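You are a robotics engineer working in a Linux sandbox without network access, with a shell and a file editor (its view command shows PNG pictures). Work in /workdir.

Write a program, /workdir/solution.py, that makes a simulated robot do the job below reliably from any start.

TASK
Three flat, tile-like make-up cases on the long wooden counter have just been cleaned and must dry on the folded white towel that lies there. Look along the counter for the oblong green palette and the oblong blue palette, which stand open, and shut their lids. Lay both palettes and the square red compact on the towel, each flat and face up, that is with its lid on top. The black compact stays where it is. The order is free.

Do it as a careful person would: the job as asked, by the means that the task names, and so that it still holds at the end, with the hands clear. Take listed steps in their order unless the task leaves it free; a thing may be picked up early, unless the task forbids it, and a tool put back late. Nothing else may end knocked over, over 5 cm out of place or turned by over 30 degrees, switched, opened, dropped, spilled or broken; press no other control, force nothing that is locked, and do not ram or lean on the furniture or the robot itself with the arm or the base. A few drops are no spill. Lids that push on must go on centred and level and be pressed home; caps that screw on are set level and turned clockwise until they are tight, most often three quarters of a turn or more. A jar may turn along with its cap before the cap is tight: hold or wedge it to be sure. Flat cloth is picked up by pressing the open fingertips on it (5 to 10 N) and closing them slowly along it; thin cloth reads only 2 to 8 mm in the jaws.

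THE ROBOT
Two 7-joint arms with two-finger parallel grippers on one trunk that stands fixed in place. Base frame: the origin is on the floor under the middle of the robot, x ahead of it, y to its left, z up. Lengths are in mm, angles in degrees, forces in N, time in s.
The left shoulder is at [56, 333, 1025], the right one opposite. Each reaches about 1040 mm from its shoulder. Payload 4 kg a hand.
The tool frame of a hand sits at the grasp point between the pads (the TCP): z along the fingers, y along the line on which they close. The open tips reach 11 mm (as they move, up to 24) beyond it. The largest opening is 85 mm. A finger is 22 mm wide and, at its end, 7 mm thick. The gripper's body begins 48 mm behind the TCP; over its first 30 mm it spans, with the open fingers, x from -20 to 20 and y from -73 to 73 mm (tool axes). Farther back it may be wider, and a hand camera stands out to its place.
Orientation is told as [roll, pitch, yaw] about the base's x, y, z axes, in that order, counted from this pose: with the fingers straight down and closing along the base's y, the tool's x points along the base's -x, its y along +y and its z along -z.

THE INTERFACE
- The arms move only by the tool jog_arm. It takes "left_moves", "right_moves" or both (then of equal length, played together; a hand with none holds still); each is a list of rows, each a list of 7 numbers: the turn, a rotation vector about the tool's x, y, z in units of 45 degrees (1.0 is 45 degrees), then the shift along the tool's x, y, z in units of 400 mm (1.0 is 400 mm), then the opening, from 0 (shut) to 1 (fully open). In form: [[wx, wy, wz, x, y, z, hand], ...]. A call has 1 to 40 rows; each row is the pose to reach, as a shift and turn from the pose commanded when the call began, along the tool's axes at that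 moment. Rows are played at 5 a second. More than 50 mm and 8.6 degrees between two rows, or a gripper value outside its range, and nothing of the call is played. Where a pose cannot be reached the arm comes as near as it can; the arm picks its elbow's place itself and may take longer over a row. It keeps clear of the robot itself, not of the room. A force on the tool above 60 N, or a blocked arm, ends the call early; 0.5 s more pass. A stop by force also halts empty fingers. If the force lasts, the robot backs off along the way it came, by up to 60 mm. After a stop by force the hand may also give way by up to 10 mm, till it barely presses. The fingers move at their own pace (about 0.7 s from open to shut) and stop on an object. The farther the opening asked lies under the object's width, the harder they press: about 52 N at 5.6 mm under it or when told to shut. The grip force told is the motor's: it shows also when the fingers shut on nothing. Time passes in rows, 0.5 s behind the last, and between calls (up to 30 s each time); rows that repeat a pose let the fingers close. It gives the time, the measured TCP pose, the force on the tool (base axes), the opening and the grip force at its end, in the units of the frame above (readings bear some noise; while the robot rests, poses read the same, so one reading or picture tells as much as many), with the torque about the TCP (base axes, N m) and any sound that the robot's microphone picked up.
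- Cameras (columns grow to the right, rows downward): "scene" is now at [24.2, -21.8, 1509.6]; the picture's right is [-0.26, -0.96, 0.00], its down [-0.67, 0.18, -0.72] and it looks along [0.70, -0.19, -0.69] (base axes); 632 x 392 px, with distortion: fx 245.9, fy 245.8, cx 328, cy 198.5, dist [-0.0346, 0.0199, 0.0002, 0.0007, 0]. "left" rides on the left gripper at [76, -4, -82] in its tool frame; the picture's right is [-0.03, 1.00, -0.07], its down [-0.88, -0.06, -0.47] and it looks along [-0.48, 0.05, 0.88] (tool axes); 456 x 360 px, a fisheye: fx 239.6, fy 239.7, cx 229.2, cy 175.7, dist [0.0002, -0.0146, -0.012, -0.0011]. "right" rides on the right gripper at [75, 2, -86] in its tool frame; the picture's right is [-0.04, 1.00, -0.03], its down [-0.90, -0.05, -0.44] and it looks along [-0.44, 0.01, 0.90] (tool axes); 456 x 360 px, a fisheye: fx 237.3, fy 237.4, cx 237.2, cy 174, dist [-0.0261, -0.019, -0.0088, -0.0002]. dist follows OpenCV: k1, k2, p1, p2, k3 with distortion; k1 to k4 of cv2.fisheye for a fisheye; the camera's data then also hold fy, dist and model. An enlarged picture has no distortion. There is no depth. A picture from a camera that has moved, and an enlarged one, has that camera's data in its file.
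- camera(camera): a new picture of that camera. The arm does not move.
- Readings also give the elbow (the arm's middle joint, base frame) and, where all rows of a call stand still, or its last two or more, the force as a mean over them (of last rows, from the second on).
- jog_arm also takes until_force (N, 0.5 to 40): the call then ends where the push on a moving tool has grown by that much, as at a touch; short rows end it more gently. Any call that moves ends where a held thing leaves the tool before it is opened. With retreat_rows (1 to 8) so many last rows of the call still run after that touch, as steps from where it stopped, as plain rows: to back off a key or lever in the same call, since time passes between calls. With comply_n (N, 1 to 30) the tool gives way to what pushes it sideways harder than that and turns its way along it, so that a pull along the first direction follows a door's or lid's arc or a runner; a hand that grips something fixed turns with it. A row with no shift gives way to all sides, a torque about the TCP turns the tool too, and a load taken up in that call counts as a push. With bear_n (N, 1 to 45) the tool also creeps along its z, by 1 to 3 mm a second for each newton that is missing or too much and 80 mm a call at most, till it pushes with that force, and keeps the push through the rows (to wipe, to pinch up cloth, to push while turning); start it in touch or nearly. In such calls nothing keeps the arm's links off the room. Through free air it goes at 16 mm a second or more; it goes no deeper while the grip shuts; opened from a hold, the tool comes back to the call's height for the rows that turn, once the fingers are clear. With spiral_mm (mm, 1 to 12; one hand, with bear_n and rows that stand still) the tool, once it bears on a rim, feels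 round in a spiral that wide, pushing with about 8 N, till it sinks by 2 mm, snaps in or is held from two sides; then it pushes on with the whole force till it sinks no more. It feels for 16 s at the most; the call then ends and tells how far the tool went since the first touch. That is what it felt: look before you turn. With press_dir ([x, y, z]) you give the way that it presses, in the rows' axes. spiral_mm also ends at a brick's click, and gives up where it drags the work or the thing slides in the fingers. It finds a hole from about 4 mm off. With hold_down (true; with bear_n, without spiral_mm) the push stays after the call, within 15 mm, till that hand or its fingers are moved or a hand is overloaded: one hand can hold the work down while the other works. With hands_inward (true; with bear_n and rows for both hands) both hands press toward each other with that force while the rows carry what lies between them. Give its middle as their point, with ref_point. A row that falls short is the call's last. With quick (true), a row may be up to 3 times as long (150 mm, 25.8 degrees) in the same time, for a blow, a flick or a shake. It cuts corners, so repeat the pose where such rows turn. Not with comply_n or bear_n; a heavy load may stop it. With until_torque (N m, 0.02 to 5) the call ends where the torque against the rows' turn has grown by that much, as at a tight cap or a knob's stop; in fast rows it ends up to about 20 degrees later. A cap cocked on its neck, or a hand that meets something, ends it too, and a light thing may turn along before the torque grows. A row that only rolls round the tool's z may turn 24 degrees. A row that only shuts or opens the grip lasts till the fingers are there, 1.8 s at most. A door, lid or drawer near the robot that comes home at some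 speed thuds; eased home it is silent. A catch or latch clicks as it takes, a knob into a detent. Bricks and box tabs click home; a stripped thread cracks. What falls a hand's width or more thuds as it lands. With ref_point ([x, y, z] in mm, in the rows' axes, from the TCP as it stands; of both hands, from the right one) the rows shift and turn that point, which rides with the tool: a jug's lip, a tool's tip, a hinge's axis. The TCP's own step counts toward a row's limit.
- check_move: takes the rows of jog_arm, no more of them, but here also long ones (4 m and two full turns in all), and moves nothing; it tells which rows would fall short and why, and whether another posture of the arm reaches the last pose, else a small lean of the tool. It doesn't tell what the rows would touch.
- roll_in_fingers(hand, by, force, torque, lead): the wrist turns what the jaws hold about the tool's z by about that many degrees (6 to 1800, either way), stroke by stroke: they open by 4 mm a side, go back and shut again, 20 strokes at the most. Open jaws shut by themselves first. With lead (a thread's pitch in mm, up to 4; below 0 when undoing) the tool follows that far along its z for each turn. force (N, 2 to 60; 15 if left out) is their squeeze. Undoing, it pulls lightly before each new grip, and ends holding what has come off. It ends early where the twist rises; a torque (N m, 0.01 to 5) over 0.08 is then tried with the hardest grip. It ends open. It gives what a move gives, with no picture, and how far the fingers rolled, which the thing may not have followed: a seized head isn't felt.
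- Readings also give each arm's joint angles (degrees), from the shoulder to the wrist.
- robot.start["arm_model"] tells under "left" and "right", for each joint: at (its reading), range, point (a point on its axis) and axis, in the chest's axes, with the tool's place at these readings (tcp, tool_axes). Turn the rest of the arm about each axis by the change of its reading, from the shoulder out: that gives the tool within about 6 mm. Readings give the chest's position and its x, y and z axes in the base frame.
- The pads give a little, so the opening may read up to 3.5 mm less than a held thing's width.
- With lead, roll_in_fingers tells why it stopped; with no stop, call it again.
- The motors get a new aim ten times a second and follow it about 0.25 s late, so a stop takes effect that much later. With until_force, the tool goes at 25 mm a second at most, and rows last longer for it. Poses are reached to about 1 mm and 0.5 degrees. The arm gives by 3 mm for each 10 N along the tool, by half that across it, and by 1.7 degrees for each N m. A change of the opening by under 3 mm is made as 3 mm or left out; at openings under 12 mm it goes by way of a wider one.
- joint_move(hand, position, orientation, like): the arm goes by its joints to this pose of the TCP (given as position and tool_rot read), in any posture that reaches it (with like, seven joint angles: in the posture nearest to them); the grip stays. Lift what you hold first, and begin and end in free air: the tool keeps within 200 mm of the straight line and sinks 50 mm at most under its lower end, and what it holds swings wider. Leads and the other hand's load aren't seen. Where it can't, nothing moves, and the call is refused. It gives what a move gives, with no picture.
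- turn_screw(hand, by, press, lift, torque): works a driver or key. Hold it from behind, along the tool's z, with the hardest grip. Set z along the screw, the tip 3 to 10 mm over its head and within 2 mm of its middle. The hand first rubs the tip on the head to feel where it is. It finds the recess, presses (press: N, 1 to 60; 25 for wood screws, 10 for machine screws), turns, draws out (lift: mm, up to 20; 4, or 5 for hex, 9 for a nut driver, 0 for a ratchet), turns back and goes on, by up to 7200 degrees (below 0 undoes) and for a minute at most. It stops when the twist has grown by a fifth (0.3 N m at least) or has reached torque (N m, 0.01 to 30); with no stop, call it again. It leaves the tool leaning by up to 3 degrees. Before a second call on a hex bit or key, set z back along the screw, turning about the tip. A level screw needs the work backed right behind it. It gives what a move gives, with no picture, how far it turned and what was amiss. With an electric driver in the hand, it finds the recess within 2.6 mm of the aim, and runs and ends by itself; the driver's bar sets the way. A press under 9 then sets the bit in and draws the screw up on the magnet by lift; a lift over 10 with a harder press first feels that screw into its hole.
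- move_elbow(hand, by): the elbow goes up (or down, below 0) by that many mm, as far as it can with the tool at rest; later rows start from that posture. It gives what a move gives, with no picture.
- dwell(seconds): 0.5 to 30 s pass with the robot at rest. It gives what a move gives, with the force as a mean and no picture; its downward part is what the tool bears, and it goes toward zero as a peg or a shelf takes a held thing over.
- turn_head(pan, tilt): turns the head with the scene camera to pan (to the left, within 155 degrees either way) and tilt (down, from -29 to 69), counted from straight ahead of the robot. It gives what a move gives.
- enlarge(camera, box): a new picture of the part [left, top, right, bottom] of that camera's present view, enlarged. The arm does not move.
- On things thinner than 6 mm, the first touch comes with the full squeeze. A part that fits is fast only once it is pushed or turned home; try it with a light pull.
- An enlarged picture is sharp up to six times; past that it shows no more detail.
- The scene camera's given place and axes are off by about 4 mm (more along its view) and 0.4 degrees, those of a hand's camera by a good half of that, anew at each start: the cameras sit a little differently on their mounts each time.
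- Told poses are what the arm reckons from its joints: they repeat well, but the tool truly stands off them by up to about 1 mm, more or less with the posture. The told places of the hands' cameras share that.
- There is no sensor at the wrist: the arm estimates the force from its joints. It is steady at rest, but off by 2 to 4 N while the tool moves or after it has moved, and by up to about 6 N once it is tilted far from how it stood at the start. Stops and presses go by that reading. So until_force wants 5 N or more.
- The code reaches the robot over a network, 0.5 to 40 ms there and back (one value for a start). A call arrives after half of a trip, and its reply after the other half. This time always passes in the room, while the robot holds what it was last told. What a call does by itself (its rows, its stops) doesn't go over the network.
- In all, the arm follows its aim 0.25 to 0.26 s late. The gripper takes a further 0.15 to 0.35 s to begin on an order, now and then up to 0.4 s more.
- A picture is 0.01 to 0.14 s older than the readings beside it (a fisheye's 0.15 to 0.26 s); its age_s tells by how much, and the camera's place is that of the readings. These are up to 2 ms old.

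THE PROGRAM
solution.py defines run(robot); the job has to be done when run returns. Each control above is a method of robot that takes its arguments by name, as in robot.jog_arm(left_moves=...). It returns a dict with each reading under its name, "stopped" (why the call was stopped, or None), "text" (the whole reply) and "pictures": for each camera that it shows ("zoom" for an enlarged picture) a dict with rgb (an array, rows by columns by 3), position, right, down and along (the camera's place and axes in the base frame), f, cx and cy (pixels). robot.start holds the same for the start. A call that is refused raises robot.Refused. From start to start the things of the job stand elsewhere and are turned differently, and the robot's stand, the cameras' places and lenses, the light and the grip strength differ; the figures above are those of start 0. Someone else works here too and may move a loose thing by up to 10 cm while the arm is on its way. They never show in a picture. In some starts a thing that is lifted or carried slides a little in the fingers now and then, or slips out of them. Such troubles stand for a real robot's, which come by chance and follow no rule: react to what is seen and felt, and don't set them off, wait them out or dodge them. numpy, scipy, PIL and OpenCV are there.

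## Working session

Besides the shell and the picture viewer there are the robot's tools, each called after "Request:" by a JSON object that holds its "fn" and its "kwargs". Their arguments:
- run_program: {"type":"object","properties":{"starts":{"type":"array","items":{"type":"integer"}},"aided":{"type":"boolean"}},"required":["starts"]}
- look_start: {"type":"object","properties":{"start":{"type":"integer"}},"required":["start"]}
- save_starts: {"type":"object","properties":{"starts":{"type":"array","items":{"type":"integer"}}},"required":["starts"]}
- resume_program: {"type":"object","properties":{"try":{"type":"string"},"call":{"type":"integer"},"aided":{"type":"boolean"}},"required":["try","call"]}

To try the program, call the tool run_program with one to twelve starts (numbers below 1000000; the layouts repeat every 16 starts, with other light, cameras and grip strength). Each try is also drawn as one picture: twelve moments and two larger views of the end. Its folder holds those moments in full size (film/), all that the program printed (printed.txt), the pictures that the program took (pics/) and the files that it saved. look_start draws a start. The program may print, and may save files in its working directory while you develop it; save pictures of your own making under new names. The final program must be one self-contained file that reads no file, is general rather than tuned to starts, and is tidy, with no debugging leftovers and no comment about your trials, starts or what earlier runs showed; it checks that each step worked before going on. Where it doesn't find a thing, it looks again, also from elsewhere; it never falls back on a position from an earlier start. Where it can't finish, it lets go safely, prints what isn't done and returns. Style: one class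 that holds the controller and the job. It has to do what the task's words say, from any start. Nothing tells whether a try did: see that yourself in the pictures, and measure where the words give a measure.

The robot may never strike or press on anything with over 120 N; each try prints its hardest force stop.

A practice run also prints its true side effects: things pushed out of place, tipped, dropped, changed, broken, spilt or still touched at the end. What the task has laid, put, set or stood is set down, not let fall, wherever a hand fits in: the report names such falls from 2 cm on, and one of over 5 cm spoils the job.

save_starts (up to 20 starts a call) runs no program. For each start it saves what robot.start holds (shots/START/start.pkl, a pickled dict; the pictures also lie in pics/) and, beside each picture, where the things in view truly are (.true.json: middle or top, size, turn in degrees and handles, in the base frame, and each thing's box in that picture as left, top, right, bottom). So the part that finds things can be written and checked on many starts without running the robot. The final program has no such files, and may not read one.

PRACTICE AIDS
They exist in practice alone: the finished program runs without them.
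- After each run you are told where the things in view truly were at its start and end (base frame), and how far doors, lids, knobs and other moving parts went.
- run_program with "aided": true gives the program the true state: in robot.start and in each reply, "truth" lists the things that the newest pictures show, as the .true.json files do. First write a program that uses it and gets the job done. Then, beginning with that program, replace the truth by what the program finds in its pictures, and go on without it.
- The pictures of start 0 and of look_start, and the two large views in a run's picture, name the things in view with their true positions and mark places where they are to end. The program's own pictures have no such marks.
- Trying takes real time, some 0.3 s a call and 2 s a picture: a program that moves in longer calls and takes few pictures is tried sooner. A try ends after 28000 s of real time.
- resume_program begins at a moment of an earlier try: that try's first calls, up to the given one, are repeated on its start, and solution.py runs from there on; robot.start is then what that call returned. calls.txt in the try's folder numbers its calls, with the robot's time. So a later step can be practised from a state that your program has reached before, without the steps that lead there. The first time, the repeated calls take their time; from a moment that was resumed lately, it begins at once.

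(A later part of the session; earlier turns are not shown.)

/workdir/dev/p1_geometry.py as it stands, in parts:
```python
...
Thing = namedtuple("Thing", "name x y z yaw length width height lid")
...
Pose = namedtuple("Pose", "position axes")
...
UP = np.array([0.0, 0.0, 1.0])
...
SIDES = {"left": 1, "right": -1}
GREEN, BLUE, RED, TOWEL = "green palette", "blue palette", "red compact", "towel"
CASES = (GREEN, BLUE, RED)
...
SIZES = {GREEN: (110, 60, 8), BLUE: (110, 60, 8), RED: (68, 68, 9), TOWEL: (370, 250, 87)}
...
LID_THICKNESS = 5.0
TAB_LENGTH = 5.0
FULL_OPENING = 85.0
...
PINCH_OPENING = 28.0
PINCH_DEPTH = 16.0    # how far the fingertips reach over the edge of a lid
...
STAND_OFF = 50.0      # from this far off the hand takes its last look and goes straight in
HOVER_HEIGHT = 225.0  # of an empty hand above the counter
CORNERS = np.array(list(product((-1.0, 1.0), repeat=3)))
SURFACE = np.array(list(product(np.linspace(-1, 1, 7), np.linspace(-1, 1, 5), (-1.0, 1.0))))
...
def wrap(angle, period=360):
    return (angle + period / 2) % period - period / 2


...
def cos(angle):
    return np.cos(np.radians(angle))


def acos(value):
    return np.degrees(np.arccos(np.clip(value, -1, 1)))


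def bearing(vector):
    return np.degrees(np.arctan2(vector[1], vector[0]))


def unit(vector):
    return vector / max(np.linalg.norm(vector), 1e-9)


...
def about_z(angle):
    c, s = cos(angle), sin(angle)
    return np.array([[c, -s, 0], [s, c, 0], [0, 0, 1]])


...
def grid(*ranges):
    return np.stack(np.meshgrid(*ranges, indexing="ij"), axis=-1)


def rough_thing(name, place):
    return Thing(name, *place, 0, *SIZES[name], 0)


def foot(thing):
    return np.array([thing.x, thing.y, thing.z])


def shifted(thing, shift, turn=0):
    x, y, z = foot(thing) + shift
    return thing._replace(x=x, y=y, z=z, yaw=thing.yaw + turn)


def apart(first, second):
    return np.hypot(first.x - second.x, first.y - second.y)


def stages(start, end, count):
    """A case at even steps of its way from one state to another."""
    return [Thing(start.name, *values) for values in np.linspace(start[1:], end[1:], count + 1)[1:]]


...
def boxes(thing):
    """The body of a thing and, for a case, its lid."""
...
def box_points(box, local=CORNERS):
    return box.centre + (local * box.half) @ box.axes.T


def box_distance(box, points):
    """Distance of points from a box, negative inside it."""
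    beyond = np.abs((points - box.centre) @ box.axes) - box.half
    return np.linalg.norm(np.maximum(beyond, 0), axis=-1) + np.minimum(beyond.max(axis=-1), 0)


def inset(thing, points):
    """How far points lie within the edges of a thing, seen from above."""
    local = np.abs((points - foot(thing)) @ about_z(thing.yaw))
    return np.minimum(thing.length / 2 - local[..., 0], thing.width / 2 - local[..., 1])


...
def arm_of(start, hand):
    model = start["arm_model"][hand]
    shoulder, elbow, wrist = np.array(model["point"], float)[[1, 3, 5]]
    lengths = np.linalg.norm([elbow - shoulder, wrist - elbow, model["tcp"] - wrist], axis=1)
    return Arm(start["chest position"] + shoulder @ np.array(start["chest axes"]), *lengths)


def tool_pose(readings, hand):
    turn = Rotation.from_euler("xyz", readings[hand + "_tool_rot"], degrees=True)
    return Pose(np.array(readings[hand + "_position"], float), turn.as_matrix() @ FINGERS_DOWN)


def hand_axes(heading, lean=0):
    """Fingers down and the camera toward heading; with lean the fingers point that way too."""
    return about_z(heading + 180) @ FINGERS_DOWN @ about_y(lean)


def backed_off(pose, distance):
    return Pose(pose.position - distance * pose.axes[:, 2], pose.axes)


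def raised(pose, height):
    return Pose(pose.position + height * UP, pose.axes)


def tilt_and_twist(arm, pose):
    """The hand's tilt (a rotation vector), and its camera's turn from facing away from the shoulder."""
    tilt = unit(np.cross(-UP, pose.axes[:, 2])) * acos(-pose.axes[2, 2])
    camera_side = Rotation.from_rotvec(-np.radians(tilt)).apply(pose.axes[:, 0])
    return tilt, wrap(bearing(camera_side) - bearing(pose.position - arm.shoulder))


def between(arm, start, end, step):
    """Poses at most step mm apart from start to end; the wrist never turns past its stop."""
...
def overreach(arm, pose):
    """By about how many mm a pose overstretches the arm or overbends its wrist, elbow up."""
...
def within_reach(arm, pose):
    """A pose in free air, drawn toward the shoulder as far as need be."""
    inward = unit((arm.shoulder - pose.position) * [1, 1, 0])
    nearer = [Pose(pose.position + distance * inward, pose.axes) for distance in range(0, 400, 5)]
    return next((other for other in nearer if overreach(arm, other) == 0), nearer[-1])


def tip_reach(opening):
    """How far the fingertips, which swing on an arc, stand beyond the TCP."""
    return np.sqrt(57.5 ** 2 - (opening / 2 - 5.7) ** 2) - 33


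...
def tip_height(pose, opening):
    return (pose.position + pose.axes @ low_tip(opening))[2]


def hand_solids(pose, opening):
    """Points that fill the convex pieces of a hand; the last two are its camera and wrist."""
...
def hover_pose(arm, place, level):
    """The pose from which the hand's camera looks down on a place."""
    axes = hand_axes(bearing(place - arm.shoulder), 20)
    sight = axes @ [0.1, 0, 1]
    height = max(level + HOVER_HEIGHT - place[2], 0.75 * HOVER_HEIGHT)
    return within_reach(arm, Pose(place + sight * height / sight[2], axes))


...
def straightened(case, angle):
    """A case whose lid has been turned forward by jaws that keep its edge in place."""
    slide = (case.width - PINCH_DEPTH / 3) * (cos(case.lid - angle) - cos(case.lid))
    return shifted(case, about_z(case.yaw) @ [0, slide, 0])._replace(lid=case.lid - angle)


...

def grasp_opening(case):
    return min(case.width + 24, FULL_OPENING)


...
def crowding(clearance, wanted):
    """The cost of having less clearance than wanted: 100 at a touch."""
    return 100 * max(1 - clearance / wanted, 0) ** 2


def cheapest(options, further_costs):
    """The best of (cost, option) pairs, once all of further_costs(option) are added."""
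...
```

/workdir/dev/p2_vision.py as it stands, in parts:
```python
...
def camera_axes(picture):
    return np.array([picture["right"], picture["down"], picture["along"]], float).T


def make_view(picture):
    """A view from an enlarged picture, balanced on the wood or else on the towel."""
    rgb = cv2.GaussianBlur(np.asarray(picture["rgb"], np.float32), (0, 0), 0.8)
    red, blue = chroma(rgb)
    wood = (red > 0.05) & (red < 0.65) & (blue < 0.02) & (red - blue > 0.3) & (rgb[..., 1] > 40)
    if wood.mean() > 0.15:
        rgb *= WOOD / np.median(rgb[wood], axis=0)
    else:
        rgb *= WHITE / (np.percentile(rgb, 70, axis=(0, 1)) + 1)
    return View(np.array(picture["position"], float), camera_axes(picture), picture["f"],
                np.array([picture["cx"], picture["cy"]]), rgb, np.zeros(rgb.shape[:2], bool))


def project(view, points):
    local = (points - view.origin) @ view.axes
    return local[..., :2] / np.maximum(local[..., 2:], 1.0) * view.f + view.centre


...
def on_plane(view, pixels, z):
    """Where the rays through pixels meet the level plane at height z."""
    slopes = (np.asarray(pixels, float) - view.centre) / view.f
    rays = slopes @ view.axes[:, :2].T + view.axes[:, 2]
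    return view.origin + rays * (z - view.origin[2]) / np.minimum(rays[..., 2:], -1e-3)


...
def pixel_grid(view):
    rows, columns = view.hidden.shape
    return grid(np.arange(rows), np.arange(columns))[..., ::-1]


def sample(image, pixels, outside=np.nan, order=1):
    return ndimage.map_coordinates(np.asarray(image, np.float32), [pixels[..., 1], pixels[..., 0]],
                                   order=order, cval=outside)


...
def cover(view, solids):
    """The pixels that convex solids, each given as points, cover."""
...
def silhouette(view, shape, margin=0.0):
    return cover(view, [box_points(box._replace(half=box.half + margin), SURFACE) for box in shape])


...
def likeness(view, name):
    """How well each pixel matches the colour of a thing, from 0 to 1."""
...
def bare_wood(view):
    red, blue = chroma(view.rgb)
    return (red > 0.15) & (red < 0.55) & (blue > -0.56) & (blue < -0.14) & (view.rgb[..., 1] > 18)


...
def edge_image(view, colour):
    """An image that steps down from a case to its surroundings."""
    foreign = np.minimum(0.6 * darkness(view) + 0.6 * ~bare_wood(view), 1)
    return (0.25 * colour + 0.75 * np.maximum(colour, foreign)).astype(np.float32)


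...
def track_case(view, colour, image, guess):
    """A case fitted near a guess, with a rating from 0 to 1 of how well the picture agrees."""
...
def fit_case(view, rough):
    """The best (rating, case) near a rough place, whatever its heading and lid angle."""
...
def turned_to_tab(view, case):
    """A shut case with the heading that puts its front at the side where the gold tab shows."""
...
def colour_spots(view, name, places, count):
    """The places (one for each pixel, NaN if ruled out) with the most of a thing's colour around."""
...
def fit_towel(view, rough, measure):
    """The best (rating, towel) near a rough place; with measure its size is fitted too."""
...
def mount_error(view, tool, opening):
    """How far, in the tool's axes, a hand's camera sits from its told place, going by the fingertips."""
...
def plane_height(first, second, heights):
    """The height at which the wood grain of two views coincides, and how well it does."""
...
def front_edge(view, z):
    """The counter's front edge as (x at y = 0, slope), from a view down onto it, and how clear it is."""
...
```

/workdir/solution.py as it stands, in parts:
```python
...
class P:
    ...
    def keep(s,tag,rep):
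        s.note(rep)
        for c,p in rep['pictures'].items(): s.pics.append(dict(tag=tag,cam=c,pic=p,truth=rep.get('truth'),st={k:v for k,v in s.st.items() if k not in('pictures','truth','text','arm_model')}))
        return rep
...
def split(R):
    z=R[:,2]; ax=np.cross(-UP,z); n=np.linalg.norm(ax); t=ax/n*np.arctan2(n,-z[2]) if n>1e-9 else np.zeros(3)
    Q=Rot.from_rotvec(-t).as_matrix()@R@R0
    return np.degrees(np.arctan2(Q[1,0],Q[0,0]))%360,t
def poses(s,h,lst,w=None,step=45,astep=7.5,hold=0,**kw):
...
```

```bash
cd /workdir && cat > dev/p3_job.py <<'E'


# ------------------------------------------------------ controller and job

class CaseJob:
    """Drives the robot through the job. A step that fails raises RuntimeError and is tried anew."""

    def __init__(self, robot):
        self.robot = robot
        self.readings = dict(robot.start)
        self.arms = {hand: arm_of(robot.start, hand) for hand in SIDES}
        self.openings = dict.fromkeys(SIDES, FULL_OPENING)
        self.mount_errors = {}
        self.hand = None        # the hand at work; the other one is parked
        self.clicked = False

        self.level = None       # height of the counter
        self.edge = None        # its front edge
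        self.towel = None
        self.cases = {}
        self.latched = {RED}
        self.done = set()
        self.overview = []
        self.unmapped = []      # views that the map of other things doesn't hold yet
        self.voxels = self.seen_free = self.seen_blocked = self.room = None

    # ---- moving

    @property
    def arm(self):
        return self.arms[self.hand]

    @property
    def pose(self):
        return tool_pose(self.readings, self.hand)

    @property
    def gap(self):
        """The measured opening of the hand at work."""
        return self.readings[self.hand + "_opening"]

    def call(self, control, **arguments):
        reply = getattr(self.robot, control)(**arguments)
        self.readings.update(reply)
        self.clicked |= "click" in str(reply.get("heard"))
        return reply

    def jog(self, poses, step=45.0, rest=0, **guard):
        """Move through some poses by step mm a row and rest for some rows; says why it stopped early."""
        origin = self.pose
        path = [pose for start, end in zip([origin] + poses, poses)
                for pose in between(self.arm, start, end, step)]
        path += path[-1:] * rest
        for first in range(0, len(path), 40):
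            position, axes = self.pose
            rows = [np.r_[Rotation.from_matrix(axes.T @ pose.axes).as_rotvec() / np.radians(45),
                          (pose.position - position) @ axes / 400,
                          self.openings[self.hand] / FULL_OPENING].tolist() for pose in path[first:first + 40]]
            stopped = self.call("jog_arm", **{self.hand + "_moves": rows}, **guard)["stopped"]
            if stopped:
                return stopped
        return None

    def move(self, poses, step=45.0, rest=0, **guard):
        """Like jog, but the hand has to arrive."""
        stopped = self.jog(poses, step, rest, **guard)
        if stopped or np.linalg.norm(self.pose.position - poses[-1].position) > 10:
            raise RuntimeError(f"the hand did not arrive ({stopped or 'out of reach'})")

    def feel(self, goal, force=6.0, step=4.0):
        """Move gently toward a pose; says whether something firm was in the way."""
        for _ in range(5):
            if not self.jog([goal], step, until_force=force):
                return False
            touch = self.pose.position
            if not self.jog([goal], 1.5, until_force=force):
                return False
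            if np.linalg.norm(self.pose.position - touch) < 2.5:
                break
        return True

    def grip(self, opening):
        self.openings[self.hand] = float(np.clip(opening, 0, FULL_OPENING))
        self.jog([self.pose], rest=3)

    def travel(self, goal):
        """Bring the empty hand to a pose, high above everything on the counter."""
        height = self.level + HOVER_HEIGHT
        aloft = [within_reach(self.arm, raised(pose, max(height - pose.position[2], 0)))
                 for pose in (self.pose, goal)]
        self.move([aloft[0]] + [within_reach(self.arm, pose) for pose in between(self.arm, *aloft, 40)] + [goal])
        self.move([goal])

    def park(self):
        """Take the hand at work back beside the robot, out of the head camera's view."""
        if self.hand:
            self.travel(Pose(self.parking_place(self.hand), hand_axes(0)))
            self.hand = None

    def parking_place(self, hand):
        return self.arms[hand].shoulder + [220, 310 * SIDES[hand], 95]

    def work_at(self, place):
        """Set the nearer hand to work."""
        hand = "left" if place[1] > min(max(self.towel.y, -150), 150) else "right"
        if hand != self.hand:
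            self.park()
            self.hand = hand

    def let_go(self):
        """Set down what the hand holds, if anything, and draw the hand back."""
        if self.hand is None:
            return
        if self.openings[self.hand] == 0:
            if self.gap > 30:
                self.feel(raised(self.pose, self.level - tip_height(self.pose, self.gap)))
            self.grip(self.gap + 14)
        if self.pose.position[2] < self.level + HOVER_HEIGHT - STAND_OFF:
            self.jog([within_reach(self.arm, backed_off(self.pose, STAND_OFF))], step=15)

    # ---- looking

    def enlarge(self, camera, middle, half):
        size = self.robot.start["pictures"][camera]["rgb"].shape[1::-1]
        low = np.clip(np.subtract(middle, half), 0, np.subtract(size, 40))
        box = np.r_[low, np.clip(np.add(middle, half), low + 30, np.subtract(size, 1))]
        return make_view(self.call("enlarge", camera=camera, box=box.round().tolist())["pictures"]["zoom"])

    def head_view(self, place, radius):
        """Turn the head to a place and take a picture of its surroundings."""
        lens = self.robot.start["pictures"]["scene"]
        sight = place - lens["position"]
        self.call("turn_head", pan=float(bearing(sight)), tilt=float(min(acos(unit(sight)[2]) - 90, 69)))
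        half = lens["f"] * radius / np.linalg.norm(sight)
        view = self.enlarge("scene", [lens["cx"], lens["cy"]], [1.6 * half, half])
        solids = []
        for hand, arm in self.arms.items():
            tool = tool_pose(self.readings, hand)
            joints = [arm.shoulder, self.readings[hand + "_elbow"], backed_off(tool, arm.hand).position,
                      tool.position]
            solids += [(np.linspace(start, end, 8)[:, None] + 62 * CORNERS).reshape(-1, 3)
                       for start, end in zip(joints, joints[1:])]
        return view._replace(hidden=cover(view, solids))

    def hand_picture(self, place, radius):
        lens, at_start = self.robot.start["pictures"][self.hand], tool_pose(self.robot.start, self.hand)
        in_tool = (place - self.pose.position) @ self.pose.axes
        sight = (at_start.position + at_start.axes @ in_tool - lens["position"]) @ camera_axes(lens)
        middle = [lens["cx"], lens["cy"]] + lens["f"] * np.arccos(unit(sight)[2]) * unit(sight[:2])
        return self.enlarge(self.hand, middle, lens["f"] * np.arctan2(radius, np.linalg.norm(sight)))

    def hand_view(self, place, radius):
        """A picture of the surroundings of a place, from the camera of the hand at work."""
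        if self.hand not in self.mount_errors:
            view = self.hand_picture(self.pose.position, 65)
            self.mount_errors[self.hand] = mount_error(view, self.pose, self.gap)
        view = self.hand_picture(place, radius)
        view = view._replace(origin=view.origin + self.pose.axes @ self.mount_errors[self.hand])
        fingers = cover(view, hand_solids(self.pose, self.gap)[:-2])
        return view._replace(hidden=ndimage.maximum_filter(fingers, int(view.f / 30) | 1))

    def measure_counter(self):
        """Find the height and the front edge of the counter from two places above it."""
        self.level = self.arms["left"].shoulder[2] + 70 - HOVER_HEIGHT
        for hand, ahead in (("left", 460), ("right", 460), ("left", 400), ("right", 400)):
            self.park()
            self.hand, views = hand, []
            for x in (ahead, ahead + 100):
                self.travel(Pose(self.arm.shoulder + [x, 30 * SIDES[hand], 70], hand_axes(0)))
                views.append(self.hand_view(self.pose.position + [20, 0, -250], 220))
            level, match = plane_height(*views, self.pose.position[2] - np.arange(110.0, 400))
            self.edge, clearness = front_edge(views[1], level)
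            if match > 0.3 and clearness > 0.2:
                self.level = level
                self.unmapped += views
                return
        raise RuntimeError("the counter was not found")

    def beyond_edge(self, points):
        return points[..., 0] - self.edge[0] - self.edge[1] * points[..., 1]

    def on_counter(self, y):
        """The middle of the counter's working strip."""
        return np.array([self.edge[0] + self.edge[1] * y + 170, y, self.level])

    def places_in(self, view, z):
        """For each pixel the place at height z that it shows, NaN outside the working strip."""
        places = on_plane(view, pixel_grid(view), z)
        places[(np.abs(self.beyond_edge(places) - 190) > 230) | (np.abs(places[..., 1]) > 1000)] = np.nan
        return places

    def ground(self, points):
        """The height on which a case would lie at some places."""
        return self.level + (self.towel.height - 2) * (inset(self.towel, points) > 0)

    def survey(self):
        """Look along the whole counter with the head camera, and find the towel."""
        self.park()
        self.overview = [self.head_view(self.on_counter(y), 200) for y in (-220, 220, 660, -660)]
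        for view in self.overview:
            for x, y, _ in colour_spots(view, TOWEL, self.places_in(view, self.level + SIZES[TOWEL][2]), 1):
                if self.find_towel((self.towel or rough_thing(TOWEL, [0, 0, self.level]))._replace(x=x, y=y)):
                    return
        raise RuntimeError("the towel was not found")

    def find_towel(self, rough):
        view = self.head_view(foot(rough) + rough.height / 2 * UP, 250)
        rating, towel = fit_towel(view, rough, measure=self.towel is None)
        if rating > 0.45:
            self.towel = towel
        return rating > 0.45

    def sightings(self, name, views):
        """Rough poses in which some views may show a case, the most credible first."""
        fits = []
        for view in views:
            low, high = (self.places_in(view, self.level + z + 15) for z in (0, self.towel.height))
            places = np.where(inset(self.towel, high)[..., None] > 0, high, low)
            fits += [fit_case(view, rough_thing(name, [*spot[:2], self.ground(spot)]))
                     for spot in colour_spots(view, name, places, 2)]
        found = []
        for rating, case in sorted(fits, reverse=True):
            if rating > 0.15 and all(apart(case, other) > 70 for other in found):
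                found.append(case)
        return found[:3]

    def hover(self, place):
        self.work_at(place)
        self.openings[self.hand] = FULL_OPENING
        self.travel(hover_pose(self.arm, place, self.level))

    def places_to_look(self, name, last):
        """Rough poses of a case: as it was last seen, then from ever wider searches."""
        if last:
            yield last
            yield from self.sightings(name, [self.hand_view(foot(last), 300)])
        else:
            yield from self.sightings(name, self.overview)
        self.survey()
        yield from self.sightings(name, self.overview)
        for y in range(750, -751, -300):
            self.hover(self.on_counter(y))
            yield from self.sightings(name, [self.hand_view(self.on_counter(y), 280)])

    def find(self, name):
        """Look for a case, and measure it from above."""
        for case in self.places_to_look(name, self.cases.pop(name, None)):
            for _ in range(3):
                rough = case._replace(z=self.ground(foot(case)))
                self.hover(foot(rough))
                view = self.hand_view(foot(rough), 130)
                rating, case = fit_case(view, rough)
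                if rating < 0.25 or (apart(case, rough) < 45 and case.z == self.ground(foot(case))):
                    break
            if rating > 0.5:
                self.unmapped.append(view)
                self.cases[name] = case if case.lid else turned_to_tab(view, case)
                return self.cases[name]
        raise RuntimeError("it was not found")

    def confirm(self, case):
        """Measure a case once more from close by, in case it has been moved meanwhile."""
        view = self.hand_view(foot(case) + 15 * UP, 95)
        colour = likeness(view, case.name)
        rating, seen = track_case(view, colour, edge_image(view, colour), case)
        if rating < 0.4 or apart(seen, case) > 8 or abs(seen.yaw - case.yaw) > 8:
            raise RuntimeError("it is no longer where it was")
        return seen

    def map_clutter(self):
        """Update the map of other things: whatever stands where no view has shown bare wood."""
        if self.voxels is None:
            self.voxels = grid(np.arange(300, 1100, 10), np.arange(-1000, 1000, 10),
                               self.level + np.arange(8, 200, 10))
            self.seen_free, self.seen_blocked = np.zeros((2, *self.voxels.shape[:3]), bool)
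            self.unmapped += self.overview
        for view in self.unmapped:
            wood = ndimage.minimum_filter(ndimage.median_filter(bare_wood(view), 3), 5)
            known = silhouette(view, self.obstacles(), 14)
            labels = sample(np.select([view.hidden, wood, known], [0, 1, 0], 2),
                            project(view, self.voxels), outside=0, order=0)
            self.seen_free |= labels == 1
            self.seen_blocked |= labels == 2
        self.unmapped = []
        filled = self.seen_blocked & ~self.seen_free & (self.beyond_edge(self.voxels) > 20)
        self.room = 10 * ndimage.distance_transform_edt(~np.logical_and.accumulate(filled, axis=2))

    # ---- planning

    def obstacles(self, but=()):
        return [box for thing in (self.towel, *self.cases.values()) if thing.name not in but
                for box in boxes(thing)]

    def crowding_at(self, points, but, wanted=12):
        """The cost of some points' nearness to all things but those named."""
        nearest = min((box_distance(box, points).min() for box in self.obstacles(but)), default=wanted)
        cells = (points.reshape(-1, 3) - self.voxels[0, 0, 0]).T / 10
        room = ndimage.map_coordinates(self.room, cells, order=1, mode="nearest").min()
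        return crowding(nearest, wanted) + crowding(room, 25)

    def hand_cost(self, pose, opening, *but):
        """The cost of a pose of the hand: 0 if it is easy to reach and clear of all but the things named."""
        twist = abs(tilt_and_twist(self.arm, pose)[1])
        return (10 * overreach(self.arm, pose) + 0.1 * max(twist - 70, 0) + 10 * max(twist - 140, 0)
                + self.crowding_at(hand_solids(pose, opening), but))

    def approach_costs(self, pose, opening, *but):
        return (self.hand_cost(backed_off(pose, distance), opening, *but) for distance in (0, STAND_OFF))

    def plan_push(self, case):
        def costs(hold):
            return (self.hand_cost(hold(case._replace(lid=lid)), 0, case.name) for lid in (case.lid + 25, 0))

        return cheapest([(lean / 3, partial(push_pose, turn=turn, lean=lean))
                         for turn, lean in product((0, 180), (0, 15, 30))], costs)

    def plan_grasp(self, case):
        # The pads go beside the tab, or on the sides that have none; else on the tab itself.
        grips = [(25, turn, [0, -TAB_LENGTH / 2, 0]) for turn in (0, 180)]
        if case.name == RED:
            grips += [(0, turn, [0, 0, 0]) for turn in (90, 270)]
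        else:
            grips += [(3 + x * cos(turn) / 8, turn, [x, 0, 0]) for turn, x in product((0, 180), (-24, 24))]
        options = [(cost + extra, partial(grasp_pose, turn=turn, lean=lean, offset=offset))
                   for cost, turn, offset in grips for extra, lean in ((0, 22), (15, 32), (30, 8))]
        return cheapest(options, lambda hold: self.approach_costs(hold(case), grasp_opening(case), case.name))

    def plan_slide(self, holds, lids):
        """Plan where to slide a case, so that there is room to shut it and to pick it up.

        holds are (cost, hold, the case once it is held); lids are (cost, lid angle to end at).
        """
        def costs(option):
            hold, start, end = option
            yield crowding(self.beyond_edge(box_points(boxes(end)[0])).min(), 25)
            yield self.crowding_at(box_points(boxes(end)[0], SURFACE), [end.name], wanted=25)
            yield from self.approach_costs(hold(end), PINCH_OPENING, end.name)
            for case in stages(start, end, 5)[:-1]:
                points = np.vstack([box_points(box, SURFACE) for box in boxes(case)])
                yield (self.crowding_at(points, [case.name]) + self.hand_cost(hold(case), 10, case.name)) / 2
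            yield self.plan_push(end)[0] if end.lid else 0
            yield self.plan_grasp(end._replace(lid=0))[0]

        steps = (-150, -110, -75, -45, -20, 0, 20, 45, 75, 110, 150)
        slides = [(0.25 * np.hypot(x, y) + 0.25 * abs(turn), [x, y, 0], turn)
                  for x, y, turn in product(steps, steps, range(-80, 81, 20))]
        return cheapest([(cost + effort + extra, (hold, start, shifted(start, shift, turn)._replace(lid=lid)))
                         for cost, hold, start in sorted(holds, key=lambda entry: entry[0])[:3]
                         for effort, shift, turn in slides for extra, lid in lids], costs)

    def plan_swing(self, case):
        holds = []
        for side, lean in product((-1, 1), (0, 18, 36)):
            options = [(lean / 6 + abs(offset) / 4 + angle / 2,
                        (partial(pinch_pose, side=side, lean=lean, offset=offset), straightened(case, angle)))
                       for offset, angle in product((-32, 0, 32), (0, 12, 24))]
            cost, option = cheapest(
                options, lambda option: self.approach_costs(option[0](option[1]), PINCH_OPENING, case.name))
            holds.append((cost, *option))
        return self.plan_slide(holds, ((0, 48), (20, 60)))

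    def plan_drag(self, case):
        holds = [partial(drag_pose, turn=turn, lean=lean) for turn, lean in product(range(0, 360, 90), (0, 25))]
        return self.plan_slide([(sum(self.approach_costs(hold(case), PINCH_OPENING, case.name)), hold, case)
                                for hold in holds], ((0, 0),))

    def plan_spot(self, case, hold):
        """A free spot on the towel for a held case, toward the end that is nearer the hand."""
        def costs(spot):
            points = box_points(boxes(spot)[0], SURFACE)
            yield 4 * crowding(inset(towel, points).min(), 45)
            yield 4 * self.crowding_at(points, [TOWEL, case.name], wanted=40)
            yield from self.approach_costs(raised(hold(spot), 30), grasp_opening(case), TOWEL, case.name)

        towel = self.towel
        places = foot(towel) + grid(np.linspace(-0.36, 0.36, 19) * towel.length, np.linspace(-0.3, 0.3, 9)
                                    * towel.width, [towel.height - 2]).reshape(-1, 3) @ about_z(towel.yaw).T
        best = foot(towel) + [0, 0.28 * towel.length * SIDES[self.hand], 0]
        return cheapest([(np.hypot(x - best[0], y - best[1]) / 2 + abs(wrap(turn, 180)) / 3,
                          case._replace(x=x, y=y, z=z, yaw=towel.yaw + 90 + turn))
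                         for x, y, z in places for turn in range(0, 360, 30)], costs)[1]

    # ---- handling

    def swing_lid(self, case, hold, start, end):
        """Pinch the open lid and swing it half way down, sliding the case to where it has room."""
        self.openings[self.hand] = PINCH_OPENING
        self.travel(backed_off(hold(start), STAND_OFF))
        start = straightened(self.confirm(case), case.lid - start.lid)
        end = start._replace(x=end.x, y=end.y, yaw=end.yaw, lid=end.lid)
        self.move([backed_off(hold(start), PINCH_DEPTH + 16)])
        if self.feel(hold(start)):
            raise RuntimeError("the fingers met something on their way to the lid")
        self.grip(0)
        if not 1.5 < self.gap < 2 * LID_THICKNESS:
            raise RuntimeError("the fingers missed the lid")
        count = int(max(apart(start, end) / 8, abs(start.yaw - end.yaw) / 3, abs(start.lid - end.lid) / 3)) + 1
        self.cases[case.name] = end
        self.move([hold(stage) for stage in stages(start, end, count)])
        self.let_go()
        return end

    def press_lid(self, case):
        """Push the lid down along its arc, then press ever harder until its catch clicks."""
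        hold = self.plan_push(case)[1]
        arc = [hold(case._replace(lid=lid)) for lid in np.linspace(case.lid + 25, 8, int(case.lid / 5) + 2)]
        self.openings[self.hand] = 0
        self.travel(raised(arc[0], 25))
        self.clicked = False
        self.move(arc[:1], step=12)
        self.jog(arc, until_force=15)
        for force in (14, 26, 40):
            if not self.clicked:
                pressed = self.jog([raised(hold(case._replace(lid=0)), -6 - force / 2)], 1.5, until_force=force)
        rise = tip_height(self.pose, 0) - (case.z + case.height + LID_THICKNESS)
        self.jog([raised(self.pose, 40)], step=12)
        self.cases[case.name] = case._replace(lid=0)
        if self.clicked or (pressed and not case.lid and rise < 5):
            self.latched.add(case.name)

    def drag(self, case, hold, end):
        """Slide a shut case under two fingertips to where it can be picked up."""
        self.openings[self.hand] = PINCH_OPENING
        self.travel(backed_off(hold(case), STAND_OFF))
        case = self.confirm(case)
        self.move([raised(hold(case), 10)], step=15)
        if not self.feel(raised(hold(case), -9), step=2):
            raise RuntimeError("the fingers missed it")
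        press = self.pose.position[2] - hold(case).position[2] - 3
        self.cases[case.name] = end
        self.move([raised(hold(stage), press) for stage in (case, *stages(case, end, 8))], step=8)
        self.let_go()

    def pick_up(self, case, hold):
        """Take a shut case by its sides; returns it and the hand's pose for any place of it."""
        opening = self.openings[self.hand] = grasp_opening(case)
        self.travel(backed_off(hold(case), STAND_OFF))
        case = self.confirm(case)._replace(length=case.length, width=case.width)
        # The fingertips swing out as they close, so they start that much above the ground.
        swing = tip_reach(case.width - 3) - tip_reach(opening)
        above = backed_off(hold(case), swing)
        lift = tip_height(above, opening) - case.z
        self.move([raised(above, 22 - lift)], step=15)
        touched = self.feel(raised(above, -lift - (10 if case.z < self.level + 10 else 3)), step=3)
        ground = tip_height(self.pose, opening) - case.z if touched else -2
        if ground > 7:
            raise RuntimeError("the fingers came down on something")
        self.move([raised(above, ground + 1.5)])
        self.grip(0)
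        if not case.width - 7 < self.gap < case.width + TAB_LENGTH + 5:
            raise RuntimeError("the fingers missed it")
        return case, lambda spot: raised(backed_off(hold(spot), swing), 1.5)

    def carry(self, case, hold, spot):
        """Carry a held case to just above a spot on the towel, as low as the way allows."""
        def costs(height):
            start, end = (other._replace(z=spot.z + height) for other in (case, spot))
            return (self.crowding_at(np.vstack([*hand_solids(pose, self.gap), pose.position + reach]),
                                     [TOWEL, case.name]) for pose in between(self.arm, hold(start), hold(end), 40))

        reach = SURFACE * [70, 70, 22]
        height = cheapest([(height, height) for height in range(35, 130, 30)], costs)[1]
        start, end = (within_reach(self.arm, hold(other._replace(z=spot.z + height))) for other in (case, spot))
        way = [within_reach(self.arm, pose) for pose in between(self.arm, start, end, 20)]
        self.cases[case.name] = case
        try:
            self.move([start] + way + [raised(hold(spot), 25)], step=22)
            if self.gap < case.width - 10:
                raise RuntimeError("it slipped out of the fingers")
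        except RuntimeError:
            self.cases[case.name] = case._replace(x=self.pose.position[0], y=self.pose.position[1])
            self.latched.discard(case.name)
            raise

    def lay_on_towel(self, case, grasp):
        case, hold = self.pick_up(case, grasp)
        for _ in range(3):
            towel, spot = self.towel, self.plan_spot(case, hold)
            self.carry(case, hold, spot)
            case = self.cases[case.name] = spot
            self.find_towel(towel)
            if apart(towel, self.towel) < 12 and abs(wrap(towel.yaw - self.towel.yaw, 180)) < 5:
                self.towel = towel
                break
        self.jog([raised(hold(spot), -5)], step=4, until_force=8)
        self.grip(grasp_opening(case) - 8)
        self.move([backed_off(self.pose, STAND_OFF)], step=12)

    # ---- the job

    def lies_on_towel(self, case):
        return inset(self.towel, box_points(boxes(case)[0])).min() > 8

    def advance(self, name, tolerance):
        """Look at a case and take its next step, unless that costs more than tolerance; says if it did."""
        self.done.discard(name)
        case = self.find(name)
        if case.lid:
            self.latched.discard(name)
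        elif name in self.latched and self.lies_on_towel(case):
            self.done.add(name)
            return False
        self.map_clutter()
        if case.lid > 65:
            cost, plan = self.plan_swing(case)
            if cost < tolerance:
                self.press_lid(self.swing_lid(case, *plan))
        elif name not in self.latched:
            cost = self.plan_push(case)[0]
            if cost < tolerance:
                self.press_lid(case)
        else:
            cost, hold = self.plan_grasp(case)
            drag_cost, plan = self.plan_drag(case) if cost > 80 else (np.inf, None)
            if drag_cost + 40 < min(cost, tolerance):
                cost = drag_cost
                self.drag(case, plan[0], plan[2])
            elif cost < tolerance:
                self.lay_on_towel(case, hold)
        return cost < tolerance

    def attempt(self, name, step):
        """Take a step for a case; says whether it did anything or has to be tried again."""
        try:
            return bool(step(name))
        except (RuntimeError, self.robot.Refused) as setback:
            print(f"{name}: {setback}")
            self.let_go()
            return name in self.cases

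    def work(self):
        for hand, side in SIDES.items():
            self.call("joint_move", hand=hand, position=self.parking_place(hand).tolist(),
                      orientation=[0, 0, 180], like=[-55 * side, 5, 0, 90, 0, 85, 55 * side])
        self.measure_counter()
        self.survey()
        for name in reversed(CASES):
            self.attempt(name, self.find)
        # A case that is hemmed in waits for a later round, when its neighbours are gone.
        for tolerance in (120, 250, 500, 500, 500):
            busy = False
            for name in CASES:
                for _ in range(7):
                    if not self.attempt(name, partial(self.advance, tolerance=tolerance)):
                        break
                    busy = True
            if not busy and len(self.done) == len(CASES):
                return
            self.park()
            self.find_towel(self.towel)

    def run(self):
        try:
            self.work()
            self.park()
        except (RuntimeError, self.robot.Refused) as setback:
            print(f"Stopped: {setback}")
            self.let_go()
        for name in CASES:
            if name not in self.done:
                print(f"Not done: the {name} does not lie shut on the towel.")


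def run(robot):
    CaseJob(robot).run()
E
cat > dev/p4_dev.py <<'E'


# ===================== development wrapper (not part of the final file)
import pickle as _pk, time as _time, traceback as _tb
_REC = []
_J = {}
def truth_things(T):
    out={}
    for o in T or []:
        if o['name']=='folded bath towel' and 'corners' in o:
            c=np.array(o['corners']); e=[c[1]-c[0],c[2]-c[1]]; e.sort(key=lambda v:-np.linalg.norm(v[:2]))
            h=2*(o['top_z']-o['centre'][2])-1
            out[TOWEL]=Thing(TOWEL,*o['centre'][:2],o['top_z']-h,bearing(e[0])%180,np.linalg.norm(e[0][:2]),np.linalg.norm(e[1][:2]),h,0)
    bases=[o for o in T or [] if o['name'] in('eye shadow palette','powder compact')]
    for n in CASES:
        lid=[o for o in T or [] if o['name'].startswith(n.split()[0]) and 'pivot' in o]
        bs=[b for b in bases if (b['name']=='powder compact')==(n==RED)]
        if not bs: continue
        if lid:
            b=min(bs,key=lambda b:np.linalg.norm(np.subtract(b['centre'],lid[0]['pivot'])))
            if np.linalg.norm(np.subtract(b['centre'],lid[0]['pivot']))>42: continue
        elif n==RED: b=bs[0]
        else: continue
        out[n]=Thing(n,*b['centre'][:2],b['foot_top_z'][0],b.get('yaw',0),*b['size'],lid[0]['now'] if lid else 0)
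    return out
def _err(c):
    t=truth_things(_J.get('truth')).get(c.name)
    if t is None: return _s(c)
    m=180 if c.name==TOWEL else 360 if c.lid>0 and t.lid>5 else (90 if c.name==RED else 180)
    return '%s err(%.1f %.1f %.1f y%.1f W%.1f l%.1f/%.0f)'%(c.name[:3],c.x-t.x,c.y-t.y,c.z-t.z,wrap(c.yaw-t.yaw,m),c.width-t.width,c.lid-t.lid,t.lid)+(' L%.1f top%.1f'%(c.length-t.length,c.height+c.z-t.height-t.z) if c.name==TOWEL else '')
def _s(v):
    if isinstance(v,Thing): return '%s(%.0f %.0f %.0f y%.0f W%.1f l%.0f)'%(v.name[:3],v.x,v.y,v.z,v.yaw,v.width,v.lid)
    if isinstance(v,partial): return v.func.__name__+str(list(v.keywords.values()))
    if isinstance(v,Pose): return str(np.round(v.position,1))
    if isinstance(v,View): return 'view'
    if isinstance(v,(tuple,list)): return '['+' '.join(_s(x) for x in v[:4])+']'
    if isinstance(v,np.ndarray): return str(np.round(v,1))
    if isinstance(v,float): return '%.2f'%v
    if callable(v): return 'fn'
    return str(v)[:70]
def _log(*a):
    _J['log'].write('%6.1f #%d p%d %s\n'%(_J['job'].readings['clock'],_J['n'],len(_REC)-1,' '.join(str(x) for x in a))); _J['log'].flush()
def _trace(name):
    f=getattr(CaseJob,name)
    def g(self,*a,**k):
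        plan=name.startswith('plan')
        if plan and _J.get('inplan'): return f(self,*a,**k)
        _J['inplan']=plan; t=_time.process_time(); _J['quiet']=name=='sightings'
        try: r=f(self,*a,**k)
        except RuntimeError as e: _log('!!',name,e); raise
        finally: _J['inplan']=_J['quiet']=False
        _log(name,_s(a[0]) if a and not plan else '','->',('['+' '.join(_err(c) for c in r)+']') if name=='sightings' else _err(r) if name in('find','confirm') else _s(r),'(%.1fs)'%(_time.process_time()-t) if plan or name=='sightings' else '')
        if name=='find' and not r.lid:
            t=truth_things(_J.get('truth')).get(r.name)
            if t and abs(wrap(t.yaw-r.yaw))>20: _log('!! TAB wrong',t.yaw,r.yaw)
        return r
    setattr(CaseJob,name,g)
for _n in 'sightings find confirm plan_swing plan_push plan_grasp plan_drag plan_spot feel swing_lid press_lid drag pick_up carry lay_on_towel'.split(): _trace(_n)
_call=CaseJob.call
def _call2(self,control,**k):
    r=_call(self,control,**k); _J['n']+=1
    if control=='enlarge':
        _J['truth']=r.get('truth'); p=dict(r['pictures']['zoom']); p['rgb']=cv2.imencode('.png',p['rgb'])[1]
        _REC.append(dict(cam=k['camera'],pic=p,truth=r.get('truth'),fits=[],st={a:b for a,b in self.readings.items() if a not in('pictures','truth','text','arm_model')}))
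    elif control=='jog_arm':
        h=self.hand
        _log('  jog',h[0],len(k[h+'_moves']),k.get('until_force',''),r[h+'_position'],r[h+'_tool_rot'],'F',r[h+'_ft_force'],'w',r[h+'_opening'],'q',[round(q) for q in r[h+'_joint angles']],('STOP '+r['stopped'][:90]) if r['stopped'] else '',r.get('heard') or '')
    return r
CaseJob.call=_call2
def _wrapfit(name):
    f=globals()[name]
    def g(view,*a,**k):
        if _J.get('infit'): return f(view,*a,**k)
        _J['infit']=True
        try: r=f(view,*a,**k)
        finally: _J['infit']=False
        if not _J.get('quiet'):
            if name in('fit_case','track_case','fit_towel'):
                _log(name,'%.2f'%r[0],_err(r[1]))
                _REC[-1]['fits'].append((name,tuple([x for x in a if isinstance(x,Thing)][0]),r[0],tuple(r[1]))); _REC[-1]['origin']=view.origin; _REC[-1]['hidden']=np.packbits(view.hidden)
            else: _log(name,_s(r))
        return r
    globals()[name]=g
for _n in 'fit_case track_case fit_towel mount_error plane_height front_edge'.split(): _wrapfit(_n)
def run(robot):
    _REC.clear(); job=CaseJob(robot); _J.update(job=job,n=0,log=open('log.txt','w'),truth=None)
    try: job.run()
    except Exception: print(_tb.format_exc()[-900:])
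    finally:
        _pk.dump(dict(pics=_REC,room=None if job.room is None else (job.room==0).sum(2).astype(np.uint8),level=job.level,edge=job.edge,mount=job.mount_errors),open('data.pkl','wb'))
        print('clock',job.readings['clock'],'calls',_J['n'],'pics',len(_REC))
E
cat > dev/build.sh <<'E'
#!/bin/bash
cd /workdir
if [ "$1" = final ]; then cat dev/p1_geometry.py dev/p2_vision.py dev/p3_job.py > solution.py; else cat dev/p1_geometry.py dev/p2_vision.py dev/p3_job.py dev/p4_dev.py > solution.py; fi
python3 -c "import solution" && wc -l solution.py
E
chmod +x dev/build.sh; dev/build.sh; grep -n "joint_move" runs/006_start0/calls.txt; python3 - <<'E'
import pickle
d=pickle.load(open('/workdir/runs/006_start0/data.pkl','rb')); s=d['pics'][1]['st']; print(s['left_joint angles'],s['right_joint angles'])
E
```

```text
1319 solution.py
1:1 9.8 s joint_move
2:2 14.8 s joint_move
[-50.6, 8.9, 5.0, 83.1, -0.7, 88.0, 55.8] [-48.7, 9.0, 7.6, 83.1, -1.3, 88.2, 56.2]
```

```bash
cd /workdir && sed -i 's/like=\[-55 \* side, 5, 0, 90, 0, 85, 55 \* side\]/like=[-55, 5, 0, 90, 0, 85, 55]/; s/for hand, side in SIDES.items():/for hand in SIDES:/' dev/p3_job.py && dev/build.sh
```

```text
1319 solution.py
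```

Request:
{"fn": "run_program", "kwargs": {"starts": [3], "aided": true}}

```text
start 3: the program ran to its end; ended at 13 s after 2 calls; force stops 0; side effects: none; picture: runs/008_start3/film.png
truly, at the start (base frame, mm): green eye shadow palette lid middle [610.0, 271.0, 867.0], turned to 112.4 degrees (shut 0.0, open 115.0); eye shadow palette middle [568.0, 289.0, 835.0], turned -113.0 degrees; folded bath towel middle [624.0, -172.0, 874.0]; blue eye shadow palette lid middle [660.0, 470.0, 871.0], turned to 91.4 degrees (shut 0.0, open 115.0); eye shadow palette middle [641.0, 441.0, 835.0], turned -34.0 degrees; powder compact middle [615.0, -458.0, 835.0], turned -176.0 degrees
truly, at the end (base frame, mm): green eye shadow palette lid middle [610.0, 271.0, 867.0], turned to 112.4 degrees (shut 0.0, open 115.0); eye shadow palette middle [568.0, 289.0, 835.0], turned -113.0 degrees; folded bath towel middle [624.0, -172.0, 874.0]; blue eye shadow palette lid middle [660.0, 470.0, 871.0], turned to 91.4 degrees (shut 0.0, open 115.0); eye shadow palette middle [641.0, 441.0, 835.0], turned -34.0 degrees; powder compact middle [615.0, -458.0, 835.0], turned -176.0 degrees
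truly, parts that move: green eye shadow palette lid turns from 0 (shut) to 115 (open) degrees: 112.4 at the start, 112.4 to 112.4 on the way, 112.4 at the end; blue eye shadow palette lid turns from 0 (shut) to 115 (open) degrees: 91.4 at the start, 91.4 to 91.4 on the way, 91.4 at the end
job.run()
         ~~~~~~~^^
  File "solution.py", line 1217, in run
    self.work()
    ~~~~~~~~~^^
  File "solution.py", line 1198, in work
    self.measure_counter()
    ~~~~~~~~~~~~~~~~~~~~^^
  File "solution.py", line 832, in measure_counter
    self.travel(Pose(self.arm.shoulder + [x, 30 * SIDES[hand], 70], hand_axes(0)))
    ~~~~~~~~~~~^^^^^^^^^^^^^^^^^^^^^^^^^^^^^^^^^^^^^^^^^^^^^^^^^^^^^^^^^^^^^^^^^^^
  File "solution.py", line 754, in travel
    self.move([aloft[0]] + [within_reach(self.arm, pose) for pose in between(self.arm, *aloft, 40)] + [goal])
                                                                     ~~~~~~~^^^^^^^^^^^^^^^^^^^^^^
  File "solution.py", line 203, in between
    shift, turn = np.linalg.norm((last - first).reshape(2, 3), axis=1)
                                 ~~~~~~~~~~~~~~~~~~~~~~^^^^^^
ValueError: cannot reshape array of size 7 into shape (2,3)

clock 13.2 calls 2 pics 0
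```

```bash
cd /workdir && python3 - <<'E'
s=open('dev/p1_geometry.py').read()
s=s.replace("shift, turn = np.linalg.norm((last - first).reshape(2, 3), axis=1)","shift, turn = np.linalg.norm((last - first)[:3]), np.linalg.norm((last - first)[3:])")
open('dev/p1_geometry.py','w').write(s)
E
dev/build.sh; wc -l dev/p?_*.py
```

```text
1319 solution.py
  317 dev/p1_geometry.py
  346 dev/p2_vision.py
  565 dev/p3_job.py
   91 dev/p4_dev.py
 1319 total
```

Request:
{"fn": "run_program", "kwargs": {"starts": [3], "aided": true}}

```text
start 3: the program ran to its end; ended at 378 s after 199 calls; force stops 0; side effects: none; picture: runs/009_start3/film.png
truly, at the start (base frame, mm): green eye shadow palette lid middle [610.0, 271.0, 867.0], turned to 112.4 degrees (shut 0.0, open 115.0); eye shadow palette middle [568.0, 289.0, 835.0], turned -113.0 degrees; folded bath towel middle [624.0, -172.0, 874.0]; blue eye shadow palette lid middle [660.0, 470.0, 871.0], turned to 91.4 degrees (shut 0.0, open 115.0); eye shadow palette middle [641.0, 441.0, 835.0], turned -34.0 degrees; powder compact middle [615.0, -458.0, 835.0], turned -176.0 degrees
truly, at the end (base frame, mm): green eye shadow palette lid middle [652.0, -66.0, 924.0], turned to -0.0 degrees (shut 0.0, open 115.0); eye shadow palette middle [651.0, -67.0, 917.0], turned 165.0 degrees; folded bath towel middle [624.0, -172.0, 873.0]; blue eye shadow palette lid middle [626.0, -170.0, 924.0], turned to -0.0 degrees (shut 0.0, open 115.0); eye shadow palette middle [626.0, -169.0, 917.0], turned -15.0 degrees; powder compact middle [649.0, -287.0, 917.0], turned -15.0 degrees
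truly, parts that move: green eye shadow palette lid turns from 0 (shut) to 115 (open) degrees: 112.4 at the start, -0 to 112.4 on the way, -0 at the end; blue eye shadow palette lid turns from 0 (shut) to 115 (open) degrees: 91.4 at the start, -0 to 93.2 on the way, -0 at the end; red powder compact lid turns from 0 (shut) to 115 (open) degrees: -0 at the start, -0 to -0 on the way, -0 at the end; black powder compact lid turns from 0 (shut) to 115 (open) degrees: -0 at the start, -0 to -0 on the way, -0 at the end; nail lamp tray slides from 0 (shut) to 110 (open) mm: 0 at the start, 0 to 0 on the way, 0 at the end; grooming counter second top drawer slides from 0 (shut) to 480 (open) mm: 0 at the start, 0 to 0 on the way, 0 at the end; grooming counter third top drawer slides from 0 (shut) to 480 (open) mm: 0 at the start, 0 to 0 on the way, 0 at the end; straightener arm turns from 9 (shut) to 0 (open) degrees: 9 at the start, 9 to 9 on the way, 9 at the end
blue palette: the fingers met something on their way to the lid
red compact: the hand did not arrive (stopped in row 5 (right hand): the held thing left the tool; the commanded pose is now the measured one)
clock 378.4 calls 199 pics 38
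```

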